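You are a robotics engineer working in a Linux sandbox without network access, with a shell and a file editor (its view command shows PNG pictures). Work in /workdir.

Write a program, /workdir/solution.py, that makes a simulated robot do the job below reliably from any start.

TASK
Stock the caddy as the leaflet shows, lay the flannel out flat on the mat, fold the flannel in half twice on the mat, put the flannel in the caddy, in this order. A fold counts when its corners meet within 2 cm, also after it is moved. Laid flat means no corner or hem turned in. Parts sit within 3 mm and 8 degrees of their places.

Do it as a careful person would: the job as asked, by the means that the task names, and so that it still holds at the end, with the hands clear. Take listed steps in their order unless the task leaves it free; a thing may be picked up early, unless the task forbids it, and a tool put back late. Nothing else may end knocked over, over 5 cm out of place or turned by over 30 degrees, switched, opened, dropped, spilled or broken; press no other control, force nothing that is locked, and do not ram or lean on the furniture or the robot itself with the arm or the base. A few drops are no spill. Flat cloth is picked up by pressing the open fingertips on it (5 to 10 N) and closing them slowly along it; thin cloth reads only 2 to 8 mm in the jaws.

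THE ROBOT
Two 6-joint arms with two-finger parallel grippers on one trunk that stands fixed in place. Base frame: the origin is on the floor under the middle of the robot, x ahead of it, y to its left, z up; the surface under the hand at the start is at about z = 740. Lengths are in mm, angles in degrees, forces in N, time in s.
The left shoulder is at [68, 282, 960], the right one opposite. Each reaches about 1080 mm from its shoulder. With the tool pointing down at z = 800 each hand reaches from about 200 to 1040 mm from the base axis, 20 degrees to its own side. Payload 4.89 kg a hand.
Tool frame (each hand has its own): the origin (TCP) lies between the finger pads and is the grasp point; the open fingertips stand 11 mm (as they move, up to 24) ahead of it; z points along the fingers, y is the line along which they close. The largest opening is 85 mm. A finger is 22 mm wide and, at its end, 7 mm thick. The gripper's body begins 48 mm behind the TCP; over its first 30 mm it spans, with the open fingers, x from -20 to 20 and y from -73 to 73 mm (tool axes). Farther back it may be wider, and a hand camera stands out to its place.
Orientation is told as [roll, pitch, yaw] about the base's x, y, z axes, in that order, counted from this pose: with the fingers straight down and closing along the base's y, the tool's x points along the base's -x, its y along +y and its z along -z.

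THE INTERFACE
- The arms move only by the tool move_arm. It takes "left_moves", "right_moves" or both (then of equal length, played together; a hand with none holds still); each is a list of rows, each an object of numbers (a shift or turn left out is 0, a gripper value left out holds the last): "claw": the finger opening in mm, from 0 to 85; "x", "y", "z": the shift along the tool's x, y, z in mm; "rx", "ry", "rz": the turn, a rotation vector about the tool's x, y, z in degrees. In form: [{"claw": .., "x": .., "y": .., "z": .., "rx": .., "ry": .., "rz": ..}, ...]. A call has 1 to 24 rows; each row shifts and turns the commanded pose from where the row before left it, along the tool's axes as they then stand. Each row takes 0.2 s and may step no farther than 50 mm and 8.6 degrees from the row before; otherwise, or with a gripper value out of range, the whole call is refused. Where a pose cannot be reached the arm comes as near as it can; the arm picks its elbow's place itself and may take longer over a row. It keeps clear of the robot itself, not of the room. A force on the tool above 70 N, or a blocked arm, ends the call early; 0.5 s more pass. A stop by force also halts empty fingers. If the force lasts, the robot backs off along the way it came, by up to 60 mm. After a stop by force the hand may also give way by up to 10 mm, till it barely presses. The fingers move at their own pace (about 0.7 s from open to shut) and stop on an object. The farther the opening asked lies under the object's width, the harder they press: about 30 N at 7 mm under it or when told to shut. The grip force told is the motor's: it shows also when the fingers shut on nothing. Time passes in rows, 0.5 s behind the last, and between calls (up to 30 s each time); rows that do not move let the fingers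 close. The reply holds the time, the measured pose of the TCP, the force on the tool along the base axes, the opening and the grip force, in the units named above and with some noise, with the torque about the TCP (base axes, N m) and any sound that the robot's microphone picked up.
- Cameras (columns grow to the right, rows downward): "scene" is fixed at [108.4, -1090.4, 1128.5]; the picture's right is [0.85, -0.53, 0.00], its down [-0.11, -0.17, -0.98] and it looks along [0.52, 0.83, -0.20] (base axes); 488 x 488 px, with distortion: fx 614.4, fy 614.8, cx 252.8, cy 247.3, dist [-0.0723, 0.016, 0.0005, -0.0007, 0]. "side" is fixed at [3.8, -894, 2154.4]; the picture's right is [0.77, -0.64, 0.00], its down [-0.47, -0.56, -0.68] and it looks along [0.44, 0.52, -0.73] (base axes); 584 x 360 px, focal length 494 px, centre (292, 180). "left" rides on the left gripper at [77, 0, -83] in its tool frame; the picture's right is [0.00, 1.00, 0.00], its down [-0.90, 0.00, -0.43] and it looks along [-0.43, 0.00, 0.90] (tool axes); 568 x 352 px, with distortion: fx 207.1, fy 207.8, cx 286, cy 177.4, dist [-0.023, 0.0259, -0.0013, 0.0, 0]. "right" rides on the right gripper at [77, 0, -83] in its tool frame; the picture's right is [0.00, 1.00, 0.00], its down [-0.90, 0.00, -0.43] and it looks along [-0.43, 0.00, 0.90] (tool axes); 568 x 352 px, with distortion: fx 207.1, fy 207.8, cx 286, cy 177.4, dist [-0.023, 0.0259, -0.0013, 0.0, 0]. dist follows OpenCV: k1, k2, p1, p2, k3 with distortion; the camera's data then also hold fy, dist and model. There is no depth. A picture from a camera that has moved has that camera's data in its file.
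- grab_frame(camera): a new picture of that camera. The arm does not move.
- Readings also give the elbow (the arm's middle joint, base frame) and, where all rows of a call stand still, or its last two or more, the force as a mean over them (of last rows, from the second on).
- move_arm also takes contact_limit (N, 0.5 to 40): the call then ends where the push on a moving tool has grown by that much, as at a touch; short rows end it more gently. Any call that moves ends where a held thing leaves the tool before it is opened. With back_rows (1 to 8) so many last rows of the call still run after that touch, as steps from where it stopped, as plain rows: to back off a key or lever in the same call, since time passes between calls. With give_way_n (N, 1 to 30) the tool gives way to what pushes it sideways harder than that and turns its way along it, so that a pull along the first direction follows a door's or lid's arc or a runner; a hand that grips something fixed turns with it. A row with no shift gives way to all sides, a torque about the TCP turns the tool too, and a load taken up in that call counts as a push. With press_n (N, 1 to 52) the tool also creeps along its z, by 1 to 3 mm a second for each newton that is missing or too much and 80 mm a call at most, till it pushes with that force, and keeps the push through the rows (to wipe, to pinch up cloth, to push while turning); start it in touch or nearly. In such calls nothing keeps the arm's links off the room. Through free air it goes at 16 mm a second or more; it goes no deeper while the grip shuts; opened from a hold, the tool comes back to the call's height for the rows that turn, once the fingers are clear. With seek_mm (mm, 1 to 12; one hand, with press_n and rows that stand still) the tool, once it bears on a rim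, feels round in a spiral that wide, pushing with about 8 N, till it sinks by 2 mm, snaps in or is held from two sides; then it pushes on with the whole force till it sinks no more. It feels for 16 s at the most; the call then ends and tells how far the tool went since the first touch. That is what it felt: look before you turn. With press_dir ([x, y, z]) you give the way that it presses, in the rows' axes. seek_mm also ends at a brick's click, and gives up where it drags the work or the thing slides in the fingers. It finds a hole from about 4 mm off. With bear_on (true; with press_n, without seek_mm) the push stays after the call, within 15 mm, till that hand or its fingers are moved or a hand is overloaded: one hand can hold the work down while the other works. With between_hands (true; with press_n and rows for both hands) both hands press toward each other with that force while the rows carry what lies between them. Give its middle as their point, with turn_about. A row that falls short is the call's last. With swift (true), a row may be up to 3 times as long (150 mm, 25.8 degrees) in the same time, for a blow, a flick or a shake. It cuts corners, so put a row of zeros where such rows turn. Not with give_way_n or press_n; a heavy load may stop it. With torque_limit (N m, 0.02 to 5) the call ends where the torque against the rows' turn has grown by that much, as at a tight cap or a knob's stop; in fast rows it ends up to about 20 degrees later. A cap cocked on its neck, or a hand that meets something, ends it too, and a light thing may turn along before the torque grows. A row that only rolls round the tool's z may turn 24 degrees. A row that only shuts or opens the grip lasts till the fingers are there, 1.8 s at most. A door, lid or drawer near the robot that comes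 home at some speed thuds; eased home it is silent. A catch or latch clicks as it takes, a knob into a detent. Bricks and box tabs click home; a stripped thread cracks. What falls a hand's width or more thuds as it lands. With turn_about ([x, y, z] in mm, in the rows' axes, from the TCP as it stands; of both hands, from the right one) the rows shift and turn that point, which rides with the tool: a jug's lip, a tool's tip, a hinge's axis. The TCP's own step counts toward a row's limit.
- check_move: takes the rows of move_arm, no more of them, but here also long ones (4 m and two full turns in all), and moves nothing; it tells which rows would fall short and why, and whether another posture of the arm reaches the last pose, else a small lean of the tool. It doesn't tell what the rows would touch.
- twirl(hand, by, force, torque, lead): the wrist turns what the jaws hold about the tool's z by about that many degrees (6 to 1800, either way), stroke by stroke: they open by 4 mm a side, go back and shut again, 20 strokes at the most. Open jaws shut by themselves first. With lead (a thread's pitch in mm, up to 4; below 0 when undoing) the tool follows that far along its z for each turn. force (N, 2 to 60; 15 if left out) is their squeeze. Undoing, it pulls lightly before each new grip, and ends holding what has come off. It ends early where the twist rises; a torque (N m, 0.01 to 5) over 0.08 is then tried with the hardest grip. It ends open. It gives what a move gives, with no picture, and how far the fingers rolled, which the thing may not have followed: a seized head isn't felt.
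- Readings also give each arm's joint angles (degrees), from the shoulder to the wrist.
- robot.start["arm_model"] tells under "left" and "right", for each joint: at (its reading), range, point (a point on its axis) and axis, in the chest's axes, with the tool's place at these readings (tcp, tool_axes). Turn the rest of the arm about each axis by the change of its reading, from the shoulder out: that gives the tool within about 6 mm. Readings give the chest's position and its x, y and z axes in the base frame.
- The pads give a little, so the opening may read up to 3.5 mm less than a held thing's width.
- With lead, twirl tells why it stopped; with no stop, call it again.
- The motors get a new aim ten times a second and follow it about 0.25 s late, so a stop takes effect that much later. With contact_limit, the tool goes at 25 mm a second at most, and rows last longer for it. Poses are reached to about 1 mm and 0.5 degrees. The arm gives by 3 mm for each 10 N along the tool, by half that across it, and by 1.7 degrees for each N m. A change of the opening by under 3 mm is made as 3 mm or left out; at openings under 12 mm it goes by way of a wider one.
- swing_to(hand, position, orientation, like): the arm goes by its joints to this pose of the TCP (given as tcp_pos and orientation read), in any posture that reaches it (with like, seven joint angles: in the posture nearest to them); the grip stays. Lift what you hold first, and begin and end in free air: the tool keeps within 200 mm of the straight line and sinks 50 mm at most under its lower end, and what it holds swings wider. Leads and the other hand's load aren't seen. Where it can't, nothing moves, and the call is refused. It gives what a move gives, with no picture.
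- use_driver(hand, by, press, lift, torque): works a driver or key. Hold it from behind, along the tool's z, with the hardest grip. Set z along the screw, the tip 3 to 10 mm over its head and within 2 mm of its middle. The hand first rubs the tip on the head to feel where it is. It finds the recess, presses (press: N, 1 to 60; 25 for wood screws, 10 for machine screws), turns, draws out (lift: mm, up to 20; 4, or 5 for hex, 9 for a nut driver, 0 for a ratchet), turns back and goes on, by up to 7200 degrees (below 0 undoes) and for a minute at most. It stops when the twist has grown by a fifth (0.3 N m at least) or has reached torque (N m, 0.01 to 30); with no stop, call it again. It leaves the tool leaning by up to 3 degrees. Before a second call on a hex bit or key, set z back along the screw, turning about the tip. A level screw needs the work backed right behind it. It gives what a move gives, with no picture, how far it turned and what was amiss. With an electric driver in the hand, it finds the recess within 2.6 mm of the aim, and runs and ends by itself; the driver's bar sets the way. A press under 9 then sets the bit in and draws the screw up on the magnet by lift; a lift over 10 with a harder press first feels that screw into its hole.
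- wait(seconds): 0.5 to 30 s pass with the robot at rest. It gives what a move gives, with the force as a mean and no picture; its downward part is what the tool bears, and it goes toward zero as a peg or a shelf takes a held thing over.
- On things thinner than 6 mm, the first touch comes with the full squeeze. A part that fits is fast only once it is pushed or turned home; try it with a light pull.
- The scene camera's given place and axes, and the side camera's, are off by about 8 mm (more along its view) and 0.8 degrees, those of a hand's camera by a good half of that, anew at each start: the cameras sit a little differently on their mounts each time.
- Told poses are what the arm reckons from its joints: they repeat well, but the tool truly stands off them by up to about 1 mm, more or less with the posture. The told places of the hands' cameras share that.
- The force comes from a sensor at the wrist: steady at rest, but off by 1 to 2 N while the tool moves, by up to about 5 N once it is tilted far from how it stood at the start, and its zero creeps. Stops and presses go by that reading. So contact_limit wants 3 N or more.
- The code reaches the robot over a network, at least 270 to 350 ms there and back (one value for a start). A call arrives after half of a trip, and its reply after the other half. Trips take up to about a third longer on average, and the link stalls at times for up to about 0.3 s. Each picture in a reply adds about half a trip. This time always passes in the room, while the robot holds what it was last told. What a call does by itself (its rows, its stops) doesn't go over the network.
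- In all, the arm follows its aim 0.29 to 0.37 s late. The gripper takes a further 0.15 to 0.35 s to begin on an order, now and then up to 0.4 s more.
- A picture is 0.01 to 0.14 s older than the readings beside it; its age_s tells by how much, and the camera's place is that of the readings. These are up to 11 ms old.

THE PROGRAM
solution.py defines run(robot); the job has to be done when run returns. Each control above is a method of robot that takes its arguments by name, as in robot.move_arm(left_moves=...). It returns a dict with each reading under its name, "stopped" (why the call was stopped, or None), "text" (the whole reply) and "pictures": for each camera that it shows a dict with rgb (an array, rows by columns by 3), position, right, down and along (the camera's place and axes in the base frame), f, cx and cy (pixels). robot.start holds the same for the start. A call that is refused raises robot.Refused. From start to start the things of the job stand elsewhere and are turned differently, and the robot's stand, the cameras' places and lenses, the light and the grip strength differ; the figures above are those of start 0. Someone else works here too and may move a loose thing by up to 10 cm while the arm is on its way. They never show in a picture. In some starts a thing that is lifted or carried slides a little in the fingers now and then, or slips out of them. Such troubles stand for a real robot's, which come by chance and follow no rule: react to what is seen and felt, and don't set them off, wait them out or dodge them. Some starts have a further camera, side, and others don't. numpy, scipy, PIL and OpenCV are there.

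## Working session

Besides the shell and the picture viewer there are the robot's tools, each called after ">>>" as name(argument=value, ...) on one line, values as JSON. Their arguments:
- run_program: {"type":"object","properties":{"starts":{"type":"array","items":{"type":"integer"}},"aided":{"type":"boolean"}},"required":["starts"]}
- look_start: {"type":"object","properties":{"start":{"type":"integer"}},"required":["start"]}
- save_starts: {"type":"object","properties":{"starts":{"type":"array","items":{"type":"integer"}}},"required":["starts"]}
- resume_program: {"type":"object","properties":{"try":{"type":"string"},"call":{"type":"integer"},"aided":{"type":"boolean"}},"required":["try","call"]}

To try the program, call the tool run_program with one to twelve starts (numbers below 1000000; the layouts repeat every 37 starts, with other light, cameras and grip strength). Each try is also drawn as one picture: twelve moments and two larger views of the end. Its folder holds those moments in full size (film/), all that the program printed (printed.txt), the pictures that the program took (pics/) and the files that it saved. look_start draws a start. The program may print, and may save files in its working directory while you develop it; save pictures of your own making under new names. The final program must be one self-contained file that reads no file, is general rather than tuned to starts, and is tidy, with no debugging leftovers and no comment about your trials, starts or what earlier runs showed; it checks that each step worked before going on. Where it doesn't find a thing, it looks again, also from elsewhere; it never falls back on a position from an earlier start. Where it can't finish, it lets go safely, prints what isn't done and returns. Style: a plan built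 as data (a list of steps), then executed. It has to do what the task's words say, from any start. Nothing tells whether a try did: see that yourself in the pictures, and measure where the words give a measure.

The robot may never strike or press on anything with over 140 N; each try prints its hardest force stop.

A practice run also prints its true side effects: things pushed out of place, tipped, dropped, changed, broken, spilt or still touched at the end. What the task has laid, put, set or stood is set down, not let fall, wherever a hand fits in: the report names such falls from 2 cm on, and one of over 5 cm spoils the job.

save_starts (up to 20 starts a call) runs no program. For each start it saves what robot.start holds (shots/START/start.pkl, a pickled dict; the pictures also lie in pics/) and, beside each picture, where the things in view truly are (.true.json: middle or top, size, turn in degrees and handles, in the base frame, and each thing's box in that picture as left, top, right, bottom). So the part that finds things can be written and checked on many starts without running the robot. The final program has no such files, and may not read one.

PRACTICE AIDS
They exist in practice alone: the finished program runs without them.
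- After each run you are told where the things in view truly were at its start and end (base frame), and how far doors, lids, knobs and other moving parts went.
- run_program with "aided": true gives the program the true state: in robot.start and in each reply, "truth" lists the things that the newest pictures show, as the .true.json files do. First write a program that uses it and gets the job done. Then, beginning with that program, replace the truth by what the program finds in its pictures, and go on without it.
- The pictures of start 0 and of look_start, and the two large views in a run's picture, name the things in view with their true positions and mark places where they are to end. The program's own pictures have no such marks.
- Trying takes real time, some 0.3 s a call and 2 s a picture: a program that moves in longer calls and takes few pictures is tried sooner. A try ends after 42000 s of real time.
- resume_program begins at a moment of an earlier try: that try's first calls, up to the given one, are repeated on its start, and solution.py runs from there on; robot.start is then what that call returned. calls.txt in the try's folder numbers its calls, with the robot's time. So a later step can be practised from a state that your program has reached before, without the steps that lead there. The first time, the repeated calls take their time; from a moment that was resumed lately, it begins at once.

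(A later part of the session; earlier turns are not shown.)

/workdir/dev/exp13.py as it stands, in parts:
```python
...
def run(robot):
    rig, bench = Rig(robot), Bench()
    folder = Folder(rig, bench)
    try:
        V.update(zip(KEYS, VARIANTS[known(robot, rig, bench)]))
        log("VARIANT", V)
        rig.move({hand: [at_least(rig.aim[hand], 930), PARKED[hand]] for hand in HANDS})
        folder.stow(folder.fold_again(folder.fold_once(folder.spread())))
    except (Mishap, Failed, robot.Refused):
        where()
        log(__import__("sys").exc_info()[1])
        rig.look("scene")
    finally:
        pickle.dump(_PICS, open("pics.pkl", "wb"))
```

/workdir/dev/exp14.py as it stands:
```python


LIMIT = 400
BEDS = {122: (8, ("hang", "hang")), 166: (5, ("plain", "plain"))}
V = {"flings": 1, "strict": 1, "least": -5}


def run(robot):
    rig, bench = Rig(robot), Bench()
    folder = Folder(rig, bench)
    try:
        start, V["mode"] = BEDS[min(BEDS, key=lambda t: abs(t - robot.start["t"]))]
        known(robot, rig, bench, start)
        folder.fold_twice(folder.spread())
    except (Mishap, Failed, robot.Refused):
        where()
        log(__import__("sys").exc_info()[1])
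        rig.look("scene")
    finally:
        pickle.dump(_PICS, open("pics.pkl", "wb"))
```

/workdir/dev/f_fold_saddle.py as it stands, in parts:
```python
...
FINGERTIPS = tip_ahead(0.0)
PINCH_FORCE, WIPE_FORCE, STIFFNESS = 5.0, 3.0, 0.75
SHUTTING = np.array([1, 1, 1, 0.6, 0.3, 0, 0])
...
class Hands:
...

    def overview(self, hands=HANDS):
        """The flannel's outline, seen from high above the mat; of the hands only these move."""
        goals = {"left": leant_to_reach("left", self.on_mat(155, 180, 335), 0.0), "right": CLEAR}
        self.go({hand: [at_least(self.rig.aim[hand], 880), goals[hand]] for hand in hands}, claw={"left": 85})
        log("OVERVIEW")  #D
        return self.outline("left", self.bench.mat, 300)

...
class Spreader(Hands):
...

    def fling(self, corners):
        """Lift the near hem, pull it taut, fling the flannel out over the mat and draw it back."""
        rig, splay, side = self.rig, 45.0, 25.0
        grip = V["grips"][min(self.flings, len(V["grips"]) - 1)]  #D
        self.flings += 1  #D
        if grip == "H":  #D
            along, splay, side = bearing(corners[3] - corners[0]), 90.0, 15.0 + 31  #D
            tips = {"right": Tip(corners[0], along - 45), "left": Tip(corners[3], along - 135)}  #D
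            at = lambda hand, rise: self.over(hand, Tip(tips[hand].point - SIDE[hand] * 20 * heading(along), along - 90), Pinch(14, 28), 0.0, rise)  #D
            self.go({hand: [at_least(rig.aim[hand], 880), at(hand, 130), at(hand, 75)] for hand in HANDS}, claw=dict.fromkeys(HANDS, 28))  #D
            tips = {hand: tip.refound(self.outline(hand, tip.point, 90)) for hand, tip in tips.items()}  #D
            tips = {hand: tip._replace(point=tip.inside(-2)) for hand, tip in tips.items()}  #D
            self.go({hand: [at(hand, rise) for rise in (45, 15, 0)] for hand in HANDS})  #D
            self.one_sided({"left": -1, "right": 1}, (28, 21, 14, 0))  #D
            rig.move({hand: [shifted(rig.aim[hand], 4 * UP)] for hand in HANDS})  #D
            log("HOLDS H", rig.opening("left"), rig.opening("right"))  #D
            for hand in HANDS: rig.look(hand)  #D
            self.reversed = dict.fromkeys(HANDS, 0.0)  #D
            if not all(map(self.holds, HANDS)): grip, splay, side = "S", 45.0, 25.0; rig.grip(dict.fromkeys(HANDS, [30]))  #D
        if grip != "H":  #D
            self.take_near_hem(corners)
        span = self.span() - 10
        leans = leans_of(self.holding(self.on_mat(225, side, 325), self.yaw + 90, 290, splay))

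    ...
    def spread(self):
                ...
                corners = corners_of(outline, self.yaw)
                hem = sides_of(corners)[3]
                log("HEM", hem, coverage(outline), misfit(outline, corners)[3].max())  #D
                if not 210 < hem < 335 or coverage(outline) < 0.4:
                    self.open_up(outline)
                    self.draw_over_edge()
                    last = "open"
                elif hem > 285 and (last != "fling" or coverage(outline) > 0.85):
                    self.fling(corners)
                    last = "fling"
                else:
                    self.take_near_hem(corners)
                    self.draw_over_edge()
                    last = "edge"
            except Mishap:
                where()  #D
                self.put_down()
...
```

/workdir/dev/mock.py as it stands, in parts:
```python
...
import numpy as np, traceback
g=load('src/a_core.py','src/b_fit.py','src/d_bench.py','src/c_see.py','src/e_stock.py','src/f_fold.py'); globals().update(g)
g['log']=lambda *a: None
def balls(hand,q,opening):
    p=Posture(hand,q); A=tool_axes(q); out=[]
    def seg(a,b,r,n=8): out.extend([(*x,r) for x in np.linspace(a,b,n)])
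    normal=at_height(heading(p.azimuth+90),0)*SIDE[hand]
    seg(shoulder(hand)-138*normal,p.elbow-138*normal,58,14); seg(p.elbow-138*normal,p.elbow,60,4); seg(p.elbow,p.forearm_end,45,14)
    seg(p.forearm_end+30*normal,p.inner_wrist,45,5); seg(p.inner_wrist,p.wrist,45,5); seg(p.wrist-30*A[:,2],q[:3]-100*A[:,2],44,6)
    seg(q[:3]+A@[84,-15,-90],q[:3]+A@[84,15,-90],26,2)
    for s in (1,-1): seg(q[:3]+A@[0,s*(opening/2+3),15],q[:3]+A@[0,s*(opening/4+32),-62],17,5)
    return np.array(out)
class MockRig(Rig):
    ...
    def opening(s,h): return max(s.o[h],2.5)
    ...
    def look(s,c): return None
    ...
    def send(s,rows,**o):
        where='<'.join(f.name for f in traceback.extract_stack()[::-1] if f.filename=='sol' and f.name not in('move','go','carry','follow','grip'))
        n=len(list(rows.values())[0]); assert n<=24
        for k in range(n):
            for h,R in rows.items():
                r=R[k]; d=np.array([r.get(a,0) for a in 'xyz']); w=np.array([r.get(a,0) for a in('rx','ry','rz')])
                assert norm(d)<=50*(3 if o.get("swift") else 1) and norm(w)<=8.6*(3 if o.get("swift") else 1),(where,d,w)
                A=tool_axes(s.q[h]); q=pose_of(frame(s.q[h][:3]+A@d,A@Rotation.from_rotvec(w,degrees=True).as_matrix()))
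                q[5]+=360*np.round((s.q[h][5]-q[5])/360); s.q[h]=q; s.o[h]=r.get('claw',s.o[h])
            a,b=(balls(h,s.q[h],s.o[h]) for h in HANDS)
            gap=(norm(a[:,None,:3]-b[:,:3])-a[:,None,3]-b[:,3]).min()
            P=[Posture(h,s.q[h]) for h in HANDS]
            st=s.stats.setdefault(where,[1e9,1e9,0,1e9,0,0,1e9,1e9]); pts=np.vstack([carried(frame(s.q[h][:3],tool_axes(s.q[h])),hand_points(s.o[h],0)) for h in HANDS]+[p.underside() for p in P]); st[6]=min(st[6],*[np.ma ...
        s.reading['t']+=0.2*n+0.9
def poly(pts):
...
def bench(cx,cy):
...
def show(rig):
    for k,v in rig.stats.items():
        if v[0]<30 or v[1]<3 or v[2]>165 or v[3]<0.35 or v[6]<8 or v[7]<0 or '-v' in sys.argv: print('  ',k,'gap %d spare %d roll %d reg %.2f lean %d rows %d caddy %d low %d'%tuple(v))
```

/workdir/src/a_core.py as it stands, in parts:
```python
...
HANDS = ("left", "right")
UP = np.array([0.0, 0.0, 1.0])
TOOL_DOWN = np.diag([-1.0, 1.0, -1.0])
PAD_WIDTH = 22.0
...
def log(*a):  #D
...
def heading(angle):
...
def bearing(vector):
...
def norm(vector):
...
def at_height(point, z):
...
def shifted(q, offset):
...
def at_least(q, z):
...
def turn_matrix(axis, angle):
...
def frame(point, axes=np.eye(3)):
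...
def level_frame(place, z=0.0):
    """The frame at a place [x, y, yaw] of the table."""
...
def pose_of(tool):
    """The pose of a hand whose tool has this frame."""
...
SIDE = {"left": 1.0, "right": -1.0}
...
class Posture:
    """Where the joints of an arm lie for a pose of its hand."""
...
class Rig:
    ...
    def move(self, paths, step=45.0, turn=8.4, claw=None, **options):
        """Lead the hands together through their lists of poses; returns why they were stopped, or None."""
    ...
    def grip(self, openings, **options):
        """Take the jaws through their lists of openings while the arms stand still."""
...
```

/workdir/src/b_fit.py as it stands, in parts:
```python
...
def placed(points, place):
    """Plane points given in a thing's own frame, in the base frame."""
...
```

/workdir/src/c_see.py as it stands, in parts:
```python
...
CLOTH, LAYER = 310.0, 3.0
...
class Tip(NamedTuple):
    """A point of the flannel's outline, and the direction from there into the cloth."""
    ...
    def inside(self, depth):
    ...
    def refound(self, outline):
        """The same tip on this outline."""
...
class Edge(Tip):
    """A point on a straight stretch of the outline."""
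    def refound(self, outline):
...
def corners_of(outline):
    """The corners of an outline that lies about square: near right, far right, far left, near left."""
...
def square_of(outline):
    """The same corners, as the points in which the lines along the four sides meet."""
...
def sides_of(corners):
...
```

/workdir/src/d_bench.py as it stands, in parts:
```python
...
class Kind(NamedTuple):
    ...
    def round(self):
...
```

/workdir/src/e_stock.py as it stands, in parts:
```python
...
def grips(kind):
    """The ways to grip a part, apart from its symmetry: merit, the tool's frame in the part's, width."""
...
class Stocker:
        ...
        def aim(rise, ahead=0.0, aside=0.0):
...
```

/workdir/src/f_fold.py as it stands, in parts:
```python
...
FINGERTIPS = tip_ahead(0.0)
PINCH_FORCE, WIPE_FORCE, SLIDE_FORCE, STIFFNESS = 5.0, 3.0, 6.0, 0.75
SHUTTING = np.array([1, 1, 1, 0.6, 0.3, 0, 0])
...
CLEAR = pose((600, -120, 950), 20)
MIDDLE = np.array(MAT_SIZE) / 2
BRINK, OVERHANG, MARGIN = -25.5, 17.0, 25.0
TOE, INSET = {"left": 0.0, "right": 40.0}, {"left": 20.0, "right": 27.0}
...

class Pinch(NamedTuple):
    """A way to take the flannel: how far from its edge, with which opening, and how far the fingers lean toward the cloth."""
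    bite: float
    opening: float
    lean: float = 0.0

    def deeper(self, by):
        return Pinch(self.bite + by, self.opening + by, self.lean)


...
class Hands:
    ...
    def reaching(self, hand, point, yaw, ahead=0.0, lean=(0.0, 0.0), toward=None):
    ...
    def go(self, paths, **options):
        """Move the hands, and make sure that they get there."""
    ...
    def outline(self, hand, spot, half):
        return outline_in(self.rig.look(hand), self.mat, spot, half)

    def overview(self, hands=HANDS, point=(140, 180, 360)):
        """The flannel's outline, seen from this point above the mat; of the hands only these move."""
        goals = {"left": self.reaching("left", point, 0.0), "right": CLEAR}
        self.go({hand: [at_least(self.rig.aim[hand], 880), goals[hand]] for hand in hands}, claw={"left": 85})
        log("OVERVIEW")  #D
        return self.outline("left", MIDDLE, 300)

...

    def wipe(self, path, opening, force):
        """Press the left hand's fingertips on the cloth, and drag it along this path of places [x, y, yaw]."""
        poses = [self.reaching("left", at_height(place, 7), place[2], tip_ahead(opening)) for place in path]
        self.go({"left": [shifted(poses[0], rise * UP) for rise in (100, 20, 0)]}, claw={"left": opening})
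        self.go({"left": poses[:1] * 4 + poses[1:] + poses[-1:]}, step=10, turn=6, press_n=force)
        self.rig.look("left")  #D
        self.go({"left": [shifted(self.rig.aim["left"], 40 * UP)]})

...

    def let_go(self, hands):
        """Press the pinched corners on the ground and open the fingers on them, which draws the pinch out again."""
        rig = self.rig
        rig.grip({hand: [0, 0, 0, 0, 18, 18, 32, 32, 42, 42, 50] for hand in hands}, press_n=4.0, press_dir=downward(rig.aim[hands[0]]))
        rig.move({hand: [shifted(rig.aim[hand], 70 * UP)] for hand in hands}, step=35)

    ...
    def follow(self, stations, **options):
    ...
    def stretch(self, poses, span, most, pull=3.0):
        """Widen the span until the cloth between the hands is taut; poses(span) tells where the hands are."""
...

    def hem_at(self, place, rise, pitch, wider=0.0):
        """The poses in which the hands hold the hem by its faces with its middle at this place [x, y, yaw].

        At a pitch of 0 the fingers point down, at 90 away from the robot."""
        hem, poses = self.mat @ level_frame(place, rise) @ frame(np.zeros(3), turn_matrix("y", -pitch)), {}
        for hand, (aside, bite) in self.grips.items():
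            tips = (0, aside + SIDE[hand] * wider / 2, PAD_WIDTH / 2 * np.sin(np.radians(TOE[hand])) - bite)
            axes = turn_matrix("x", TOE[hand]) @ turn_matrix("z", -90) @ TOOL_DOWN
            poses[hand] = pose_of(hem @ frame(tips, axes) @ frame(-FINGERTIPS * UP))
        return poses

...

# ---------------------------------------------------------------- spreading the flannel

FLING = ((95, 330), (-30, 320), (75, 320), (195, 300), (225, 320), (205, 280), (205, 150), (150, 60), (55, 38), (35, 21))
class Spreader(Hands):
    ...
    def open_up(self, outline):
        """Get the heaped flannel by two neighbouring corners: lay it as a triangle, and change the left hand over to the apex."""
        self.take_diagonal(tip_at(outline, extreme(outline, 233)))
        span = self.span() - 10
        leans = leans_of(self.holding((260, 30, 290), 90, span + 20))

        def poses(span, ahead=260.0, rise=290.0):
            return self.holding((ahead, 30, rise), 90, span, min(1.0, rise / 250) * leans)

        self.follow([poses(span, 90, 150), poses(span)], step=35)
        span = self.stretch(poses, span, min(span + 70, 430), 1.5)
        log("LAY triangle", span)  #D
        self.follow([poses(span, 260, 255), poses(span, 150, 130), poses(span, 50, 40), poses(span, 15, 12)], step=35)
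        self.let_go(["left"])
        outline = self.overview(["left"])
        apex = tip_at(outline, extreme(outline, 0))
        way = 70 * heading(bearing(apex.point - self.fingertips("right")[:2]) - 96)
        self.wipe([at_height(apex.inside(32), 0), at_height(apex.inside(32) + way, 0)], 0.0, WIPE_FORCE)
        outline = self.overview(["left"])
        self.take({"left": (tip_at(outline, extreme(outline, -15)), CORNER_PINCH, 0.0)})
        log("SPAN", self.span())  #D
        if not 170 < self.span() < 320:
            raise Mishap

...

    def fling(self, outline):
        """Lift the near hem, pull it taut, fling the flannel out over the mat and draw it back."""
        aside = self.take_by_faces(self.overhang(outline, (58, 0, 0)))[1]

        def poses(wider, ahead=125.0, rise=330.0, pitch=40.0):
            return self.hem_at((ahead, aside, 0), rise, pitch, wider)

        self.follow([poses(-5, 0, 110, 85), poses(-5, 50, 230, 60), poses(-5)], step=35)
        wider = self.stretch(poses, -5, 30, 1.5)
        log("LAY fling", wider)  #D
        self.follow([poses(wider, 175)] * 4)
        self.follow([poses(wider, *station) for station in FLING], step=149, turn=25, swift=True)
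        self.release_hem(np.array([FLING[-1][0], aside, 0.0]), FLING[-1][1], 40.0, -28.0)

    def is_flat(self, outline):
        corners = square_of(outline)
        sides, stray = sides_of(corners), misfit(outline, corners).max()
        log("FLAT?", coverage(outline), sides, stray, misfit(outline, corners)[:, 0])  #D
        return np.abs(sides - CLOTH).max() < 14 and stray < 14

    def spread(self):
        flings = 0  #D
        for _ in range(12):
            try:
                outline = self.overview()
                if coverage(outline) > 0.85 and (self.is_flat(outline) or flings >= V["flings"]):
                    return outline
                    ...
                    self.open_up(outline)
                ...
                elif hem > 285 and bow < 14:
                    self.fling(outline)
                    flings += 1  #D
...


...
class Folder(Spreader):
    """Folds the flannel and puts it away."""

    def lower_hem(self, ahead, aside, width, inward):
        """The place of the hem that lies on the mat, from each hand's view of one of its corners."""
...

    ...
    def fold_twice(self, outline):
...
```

View /workdir/v/a.png

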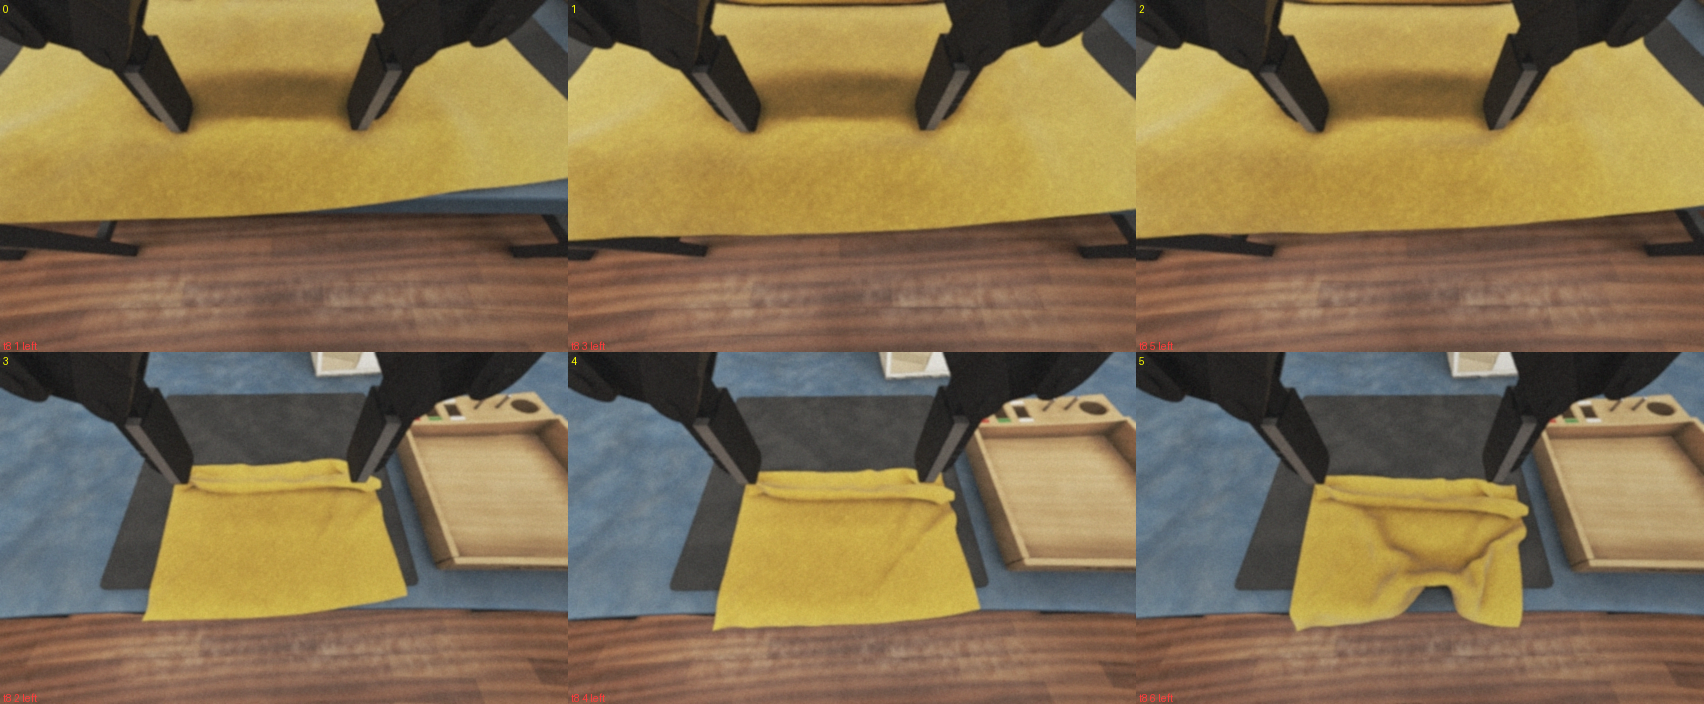

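```bash
cd /workdir; python - <<'EOF'
s=open('src/f_fold.py').read()
a=s.index('BRINK, OVERHANG'); b=s.index('class Pinch(')
s=s[:a]+'''BRINK, OVERHANG, MARGIN = -25.5, 18.0, 28.0
APPROACH = ((60, 110, 30), (0, 70, 50), (-26, 25, 58), (-26, 11, 58), (0, 11, 58))
INSET = 20.0


'''+s[b:]
s=s.replace("PINCH_FORCE, WIPE_FORCE, SLIDE_FORCE, STIFFNESS = 5.0, 3.0, 6.0, 0.75","PINCH_FORCE, WIPE_FORCE, STIFFNESS = 5.0, 3.0, 0.75")
a=s.index('    def wipe(self, path'); b=s.index('    def let_go(')
s=s[:a]+'''    def wipe(self, strokes, yaw):
        """Press the shut fingertips on the cloth, and drag it from the start to the end of each hand's stroke."""
        poses = {hand: [self.reaching(hand, at_height(point, 7), yaw, FINGERTIPS) for point in stroke] for hand, stroke in strokes.items()}
        self.go({hand: [shifted(first, rise * UP) for rise in (100, 20, 0)] for hand, (first, _) in poses.items()}, claw=dict.fromkeys(HANDS, 0))
        self.go({hand: [first] * 4 + [last] * 2 for hand, (first, last) in poses.items()}, step=10, press_n=WIPE_FORCE)
        self.go({hand: [shifted(self.rig.aim[hand], 40 * UP)] for hand in strokes})

'''.replace("claw=dict.fromkeys(HANDS, 0)","claw=dict.fromkeys(strokes, 0)")+s[b:]
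s=s.replace("self.wipe([at_height(apex.inside(32), 0), at_height(apex.inside(32) + way, 0)], 0.0, WIPE_FORCE)",'self.wipe({"left": (apex.inside(32), apex.inside(32) + way)}, 0.0)')
a=s.index('    def hem_at(self'); b=s.index('# ---------------------------------------------------------------- spreading')
s=s[:a]+'''    def hem_at(self, place, ahead, rise, pitch, wider=0.0):
        """The poses in which the hands hold a hem by its faces, with its middle so far ahead of this place [x, y, yaw].

        At a pitch of 0 the fingers point down, at 90 ahead."""
        hem = self.mat @ level_frame(place) @ frame((ahead, 0, rise), turn_matrix("y", -pitch))
        return {hand: pose_of(hem @ frame((0, SIDE[hand] * wider / 2, 0)) @ grip) for hand, grip in self.grips.items()}

    def overhang(self, corners):
        """Drag the hem between these right and left corners until it stands out over the table's edge; returns its ends."""
        tips = {hand: Tip(corner, -45 * SIDE[hand]) for hand, corner in zip(HANDS[::-1], corners)}

        def spot(hand):
            return tips[hand].point + (50, -18 * SIDE[hand])

        for _ in range(4):
            self.go({hand: [at_least(self.rig.aim[hand], 850), self.reaching(hand, at_height(spot(hand), 100), -90.0, FINGERTIPS)] for hand in HANDS},
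                    claw=dict.fromkeys(HANDS, 0))
            ends = {}
            for hand in HANDS:
                outline = self.outline(hand, tips[hand].point, 90)
                tips[hand] = tips[hand].refound(outline)
                inset = np.array([0, SIDE[hand] * INSET])
                ends[hand] = Edge(tips[hand].point - inset, 0.0).refound(outline).point + inset
            misses = {hand: BRINK - OVERHANG - end[0] for hand, end in ends.items() if abs(BRINK - OVERHANG - end[0]) > 7}
            log("ENDS", ends["right"], ends["left"])  #D
            if not misses:
                return ends
            aside = (len(misses) > 1) * (np.clip(ends["right"][1], MARGIN - 10, MARGIN + 10) - ends["right"][1])
            ways = {hand: np.array([miss, aside - 0.05 * SIDE[hand] * min(miss, 0)]) for hand, miss in misses.items()}
            self.wipe({hand: (spot(hand), spot(hand) + way) for hand, way in ways.items()}, -90.0)
            tips.update({hand: tips[hand]._replace(point=tips[hand].point + way) for hand, way in ways.items()})
        raise Mishap

    def take_by_faces(self, corners, toes):
        """Take the near hem by its faces, close to its corners; returns its place and its length.

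        Each hand's fingers point to the left by its toe."""
        ends = self.overhang(corners)
        place, width = line_between(ends["right"], ends["left"]), norm(ends["left"] - ends["right"])
        for hand, toe in zip(HANDS, toes):
            slant = PAD_WIDTH / 2 * np.sin(np.radians(toe))
            tips = (0, SIDE[hand] * (width / 2 - INSET) + slant, slant + ends[hand][0] - BRINK + 1)
            self.grips[hand] = frame(tips, turn_matrix("x", toe) @ turn_matrix("z", -90) @ TOOL_DOWN) @ frame(-FINGERTIPS * UP)
        self.go({hand: [self.hem_at(place, *station)[hand] for station in APPROACH] for hand in HANDS}, claw=dict.fromkeys(HANDS, 44))
        for hand in HANDS: self.rig.look(hand)  #D
        self.rig.grip(dict.fromkeys(HANDS, [22, 0]))
        log("HOLDS faces", self.rig.opening("left"), self.rig.opening("right"))  #D
        for hand in HANDS: self.rig.look(hand)  #D
        self.reversed = dict.fromkeys(HANDS, 90.0)
        self.follow([self.hem_at(place, 8, 50, 55)])
        return place, width

    def release_hem(self, place, rise, pitch, way):
        """Open the fingers and take them that way off the hem."""
        for hand in HANDS: self.rig.look(hand)  #D
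        self.rig.grip(dict.fromkeys(HANDS, [14]))
        stations = [self.hem_at(place, *station) for station in ((way, rise, pitch), (way, rise + 40, pitch), (0, 140, np.clip(pitch, -15, 25)))]
        self.go({hand: [poses[hand] for poses in stations] for hand in HANDS}, step=20)
        for hand in HANDS: self.rig.look(hand)  #D


def leans_of(poses):
    return np.array([poses[hand][3:5] for hand in HANDS])


def line_between(right, left):
    """The place [x, y, yaw] midway between these points, facing so that they lie on its right and left."""
    return at_height((right + left) / 2, bearing(left - right) - 90)


'''+s[b:]
a=s.index('    def fling(self'); b=s.index('    def is_flat(')
s=s[:a]+'''    def fling(self, corners):
        """Lift the near hem, pull it taut, fling the flannel out over the mat and draw it back."""
        self.take_by_faces(corners[[0, 3]], (0.0, 40.0))
        place = np.array([0.0, MARGIN + CLOTH / 2, 0.0])

        def poses(wider, ahead=125.0, rise=330.0):
            return self.hem_at(place, ahead, rise, 40.0, wider)

        self.follow([poses(-3, 15, 160), poses(-3)], step=35)
        wider = self.stretch(poses, -3, 30, 1.5)
        log("LAY fling", wider)  #D
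        self.follow([poses(wider, 175)] * 4)
        self.follow([poses(wider, *station) for station in FLING], step=149, turn=25, swift=True)
        self.release_hem(place + (FLING[-1][0], 0, 0), FLING[-1][1], 40.0, -28.0)

'''+s[b:]
s=s.replace("self.fling(outline)","self.fling(corners)")
s=s.replace('''    def overview(self, hands=HANDS, point=(140, 180, 360)):
        """The flannel's outline, seen from this point above the mat; of the hands only these move."""
        goals = {"left": self.reaching("left", point, 0.0), "right": CLEAR}''','''    def overview(self, hands=HANDS):
        """The flannel's outline, seen from high above the mat; of the hands only these move."""
        goals = {"left": self.reaching("left", (140, 180, 360), 0.0), "right": CLEAR}''')
a=s.index('    def lower_hem(self')
s=s[:a]+'''    def lower_hem(self, place, width):
        """The right and left corner of the hem that lies about at this place, with the cloth behind it, as the hands see them."""
        tips = {hand: Tip(placed((0, SIDE[hand] * width / 2), place), place[2] - 135 * SIDE[hand]) for hand in HANDS}
        corners = [tips[hand].refound(self.outline(hand, tips[hand].point, 90)).point for hand in HANDS[::-1]]
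        log("LOWER", *corners)  #D
        return corners

    def fold_once(self, corners):
        """Lift the flannel by its near hem, lay its free half down toward the left, and bring the hem back onto the free one."""
        start, width = self.take_by_faces(corners[[0, 3]], (28.0, 40.0))
        place = np.array([BRINK - OVERHANG + width / 2, MARGIN, -90.0])
        top = np.array([70.0, start[1], 0.0])
        self.follow([self.hem_at(start, 60, 170, 40), self.hem_at(top, 0, 335, 20)]
                    + [self.hem_at(top + share * (place - top), 20 * share, 335, 20 * (1 - share)) for share in (0.25, 0.5, 0.75, 1.0)], step=30)
        for _ in range(3):
            path = [(30, 335, 0)] * 5 + [(-15, 298, -5), (-115, 250, -15), (-175, 200, -25), (-190, 160, -25), (-70, 80, -20)]
            self.follow([self.hem_at(place, *station) for station in path], step=25)
            self.rig.look("scene")  #D
            near, far = self.lower_hem(place, width)
            if abs(near[0] - BRINK + OVERHANG) < 6:
                break
            self.follow([self.hem_at(place, -40, 200, -10)])
            place[0] -= near[0] - BRINK + OVERHANG
        goal = line_between(near, far)
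        self.follow([self.hem_at(goal, *station) for station in ((-45, 50, -25), (-8, 27, -30))], step=15)
        self.release_hem(at_height(placed((-8, 0), goal), goal[2]), 27, -30.0, 24.0)
        return self.folded()

    def fold_again(self, corners):
        """Lift the doubled flannel by its near end, which draws the far end closer, and lay it over onto that."""
        start, width = self.take_by_faces(corners[[0, 3]], (0.0, 40.0))
        place = np.array([0.0, start[1], 0.0])
        self.follow([self.hem_at(place, *station) for station in ((0, 150, 40), (20, 215, 25), (50, 185, 15), (105, 115, 5))], step=25)
        self.rig.look("scene")  #D
        goal = line_between(*self.lower_hem(place + (175, 0, 0), width))
        self.follow([self.hem_at(goal, *station) for station in ((-50, 65, 0), (-15, 33, 0))], step=15)
        self.release_hem(at_height(placed((-15, 0), goal), goal[2]), 33, 0.0, 26.0)
        return self.folded()

    def folded(self):
        corners = square_of(self.overview())
        log("FOLDED", sides_of(corners), corners.round().tolist())  #D
        return corners
'''
s=s.replace("                    return outline\n                if self.rig.reading","                    return corners_of(outline)\n                if self.rig.reading")
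open('src/f_fold.py','w').write(s)
s=open('dev/exp14.py').read()
s=s.replace("folder.fold_twice(folder.spread())","folder.fold_again(folder.fold_once(folder.spread()))")
open('dev/exp14.py','w').write(s)
s=open('dev/mock.py').read()
s=s.replace("def balls(","""def bend(p):
    a=at_height(heading(p.azimuth),0); f=p.forearm_end-p.elbow; l=p.wrist-p.inner_wrist
    return np.degrees(np.arctan2(f@a,f[2]))%360+np.degrees(np.arctan2(l[2],l@a))
def balls(""")
s=s.replace("[1e9,1e9,0,1e9,0,0,1e9,1e9])","[1e9,1e9,0,1e9,0,0,1e9,1e9,0]); st[8]=max(st[8],*map(bend,P))").replace("caddy %d low %d'","caddy %d low %d bend %d'").replace("or v[7]<0 or","or v[7]<0 or v[8]>268 or")
open('dev/mock.py','w').write(s)
EOF
cat > dev/t48.py <<'EOF'
from mock import *
exec(open('/workdir/dev/states.py').read(),g); exec(open('/workdir/dev/'+sys.argv[1]).read(),g); g['where']=lambda: print(traceback.format_exc())
print(bend(Posture('left',np.array([657.7,496.5,849.9,86.7,-0.7,-90.6]))))
Tip.refound=lambda s,o: s; Edge.refound=lambda s,o: s
R=lambda x,y,a,b: poly([(x,y),(x+a,y),(x+a,y+b),(x,y+b)])
for cxy in [(813,-40),(813,60),(763,-140),(763,60),(813,-90),(763,-40)]:
    V=g['V']
    print(cxy); rig=MockRig(); b=bench(*cxy); f=Folder(rig,b)
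    outs=[]; f.outline=lambda h,s,half: outs.pop(0) if half>100 else None
    rig.q['left']=f.reaching("left",(140,180,360),0.0); rig.q['right']=CLEAR.copy(); rig.aim=dict(rig.q)
    outs[:]=[R(30,15,220,310),R(28,25,310,310), R(-42,25,310,155),R(25,25,155,155)]
    f.fold_again(f.fold_once(f.spread())); show(rig); print('   t',round(rig.reading['t']))
EOF
cd dev; python t48.py exp14.py
```

```text
272.79063699332596
(813, -40)
   release_hem<fling<spread gap 208 spare 133 roll 115 reg 0.90 lean 54 rows 10 caddy 13 low -1 bend 210
   fold_once gap 8 spare 72 roll 214 reg 0.82 lean 61 rows 112 caddy 8 low 8 bend 229
   release_hem<fold_once gap 12 spare 92 roll 187 reg 0.82 lean 48 rows 9 caddy 4 low 5 bend 202
   overview<folded<fold_once gap 12 spare 83 roll 187 reg 0.94 lean 42 rows 27 caddy 52 low 119 bend 174
   overhang<take_by_faces<fold_again gap -30 spare 83 roll 124 reg 1.00 lean 0 rows 15 caddy 70 low 99 bend 126
   take_by_faces<fold_again gap -23 spare 95 roll 122 reg 0.92 lean 66 rows 19 caddy 57 low 3 bend 253
   t 125
(813, 60)
   release_hem<fling<spread gap 203 spare 144 roll 121 reg 0.93 lean 54 rows 10 caddy 13 low -1 bend 205
   fold_once gap 5 spare 38 roll 220 reg 0.85 lean 61 rows 112 caddy 8 low 8 bend 235
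   release_hem<fold_once gap 12 spare 135 roll 180 reg 0.84 lean 48 rows 9 caddy 4 low 5 bend 192
   overview<folded<fold_once gap 11 spare 93 roll 180 reg 0.94 lean 42 rows 27 caddy 52 low 119 bend 164
   overhang<take_by_faces<fold_again gap -30 spare 18 roll 129 reg 1.00 lean 0 rows 15 caddy 70 low 99 bend 127
   take_by_faces<fold_again gap -23 spare 45 roll 127 reg 0.95 lean 66 rows 19 caddy 57 low 3 bend 259
   release_hem<fold_again gap 48 spare -2 roll 122 reg 0.81 lean 40 rows 9 caddy 28 low 17 bend 124
   t 125
(763, -140)
   take_by_faces<fling<spread gap 135 spare 29 roll 117 reg 0.88 lean 66 rows 19 caddy 55 low 3 bend 268
   release_hem<fling<spread gap 208 spare 93 roll 109 reg 0.86 lean 54 rows 10 caddy 13 low -1 bend 217
   fold_once gap 12 spare 70 roll 210 reg 0.79 lean 61 rows 112 caddy 8 low 8 bend 228
   release_hem<fold_once gap 15 spare 82 roll 195 reg 0.79 lean 48 rows 9 caddy 4 low 5 bend 215
   overview<folded<fold_once gap 16 spare 103 roll 195 reg 0.92 lean 42 rows 27 caddy 52 low 119 bend 185
   overhang<take_by_faces<fold_again gap -30 spare 103 roll 120 reg 1.00 lean 0 rows 15 caddy 70 low 99 bend 127
   take_by_faces<fold_again gap -23 spare 106 roll 117 reg 0.88 lean 66 rows 19 caddy 57 low 3 bend 248
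   t 125
(763, 60)
   release_hem<fling<spread gap 197 spare 91 roll 123 reg 0.93 lean 54 rows 10 caddy 13 low -1 bend 211
   take_by_faces<fold_once gap 102 spare 47 roll 130 reg 0.94 lean 66 rows 19 caddy 56 low 3 bend 272
   fold_once gap 4 spare 61 roll 223 reg 0.85 lean 61 rows 112 caddy 8 low 8 bend 243
   release_hem<fold_once gap 12 spare 181 roll 180 reg 0.84 lean 48 rows 9 caddy 4 low 5 bend 195
   overview<folded<fold_once gap 10 spare 136 roll 180 reg 0.93 lean 42 rows 27 caddy 52 low 119 bend 166
   overhang<take_by_faces<fold_again gap -30 spare 50 roll 132 reg 1.00 lean 0 rows 15 caddy 70 low 99 bend 130
   take_by_faces<fold_again gap -23 spare 14 roll 130 reg 0.96 lean 66 rows 19 caddy 57 low 3 bend 271
   t 125
(813, -90)
   release_hem<fling<spread gap 208 spare 136 roll 112 reg 0.88 lean 54 rows 10 caddy 13 low -1 bend 211
   fold_once gap 11 spare 52 roll 211 reg 0.81 lean 61 rows 112 caddy 8 low 8 bend 224
   release_hem<fold_once gap 13 spare 67 roll 190 reg 0.81 lean 48 rows 9 caddy 4 low 5 bend 206
   overview<folded<fold_once gap 13 spare 74 roll 190 reg 0.93 lean 42 rows 27 caddy 52 low 119 bend 178
   overhang<take_by_faces<fold_again gap -30 spare 74 roll 121 reg 1.00 lean 0 rows 15 caddy 70 low 99 bend 125
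   take_by_faces<fold_again gap -23 spare 118 roll 119 reg 0.90 lean 66 rows 19 caddy 57 low 3 bend 248
   t 125
(763, -40)
   take_by_faces<fling<spread gap 135 spare 5 roll 123 reg 0.90 lean 66 rows 19 caddy 55 low 3 bend 271
   release_hem<fling<spread gap 208 spare 80 roll 117 reg 0.91 lean 54 rows 10 caddy 13 low -1 bend 217
   fold_once gap 8 spare 80 roll 217 reg 0.82 lean 61 rows 112 caddy 8 low 8 bend 237
   release_hem<fold_once gap 12 spare 136 roll 188 reg 0.81 lean 48 rows 9 caddy 4 low 5 bend 206
   overview<folded<fold_once gap 13 spare 125 roll 188 reg 0.94 lean 42 rows 27 caddy 52 low 119 bend 176
   overhang<take_by_faces<fold_again gap -30 spare 125 roll 126 reg 1.00 lean 0 rows 15 caddy 70 low 99 bend 129
   take_by_faces<fold_again gap -23 spare 50 roll 124 reg 0.93 lean 66 rows 19 caddy 57 low 3 bend 262
   t 125
```

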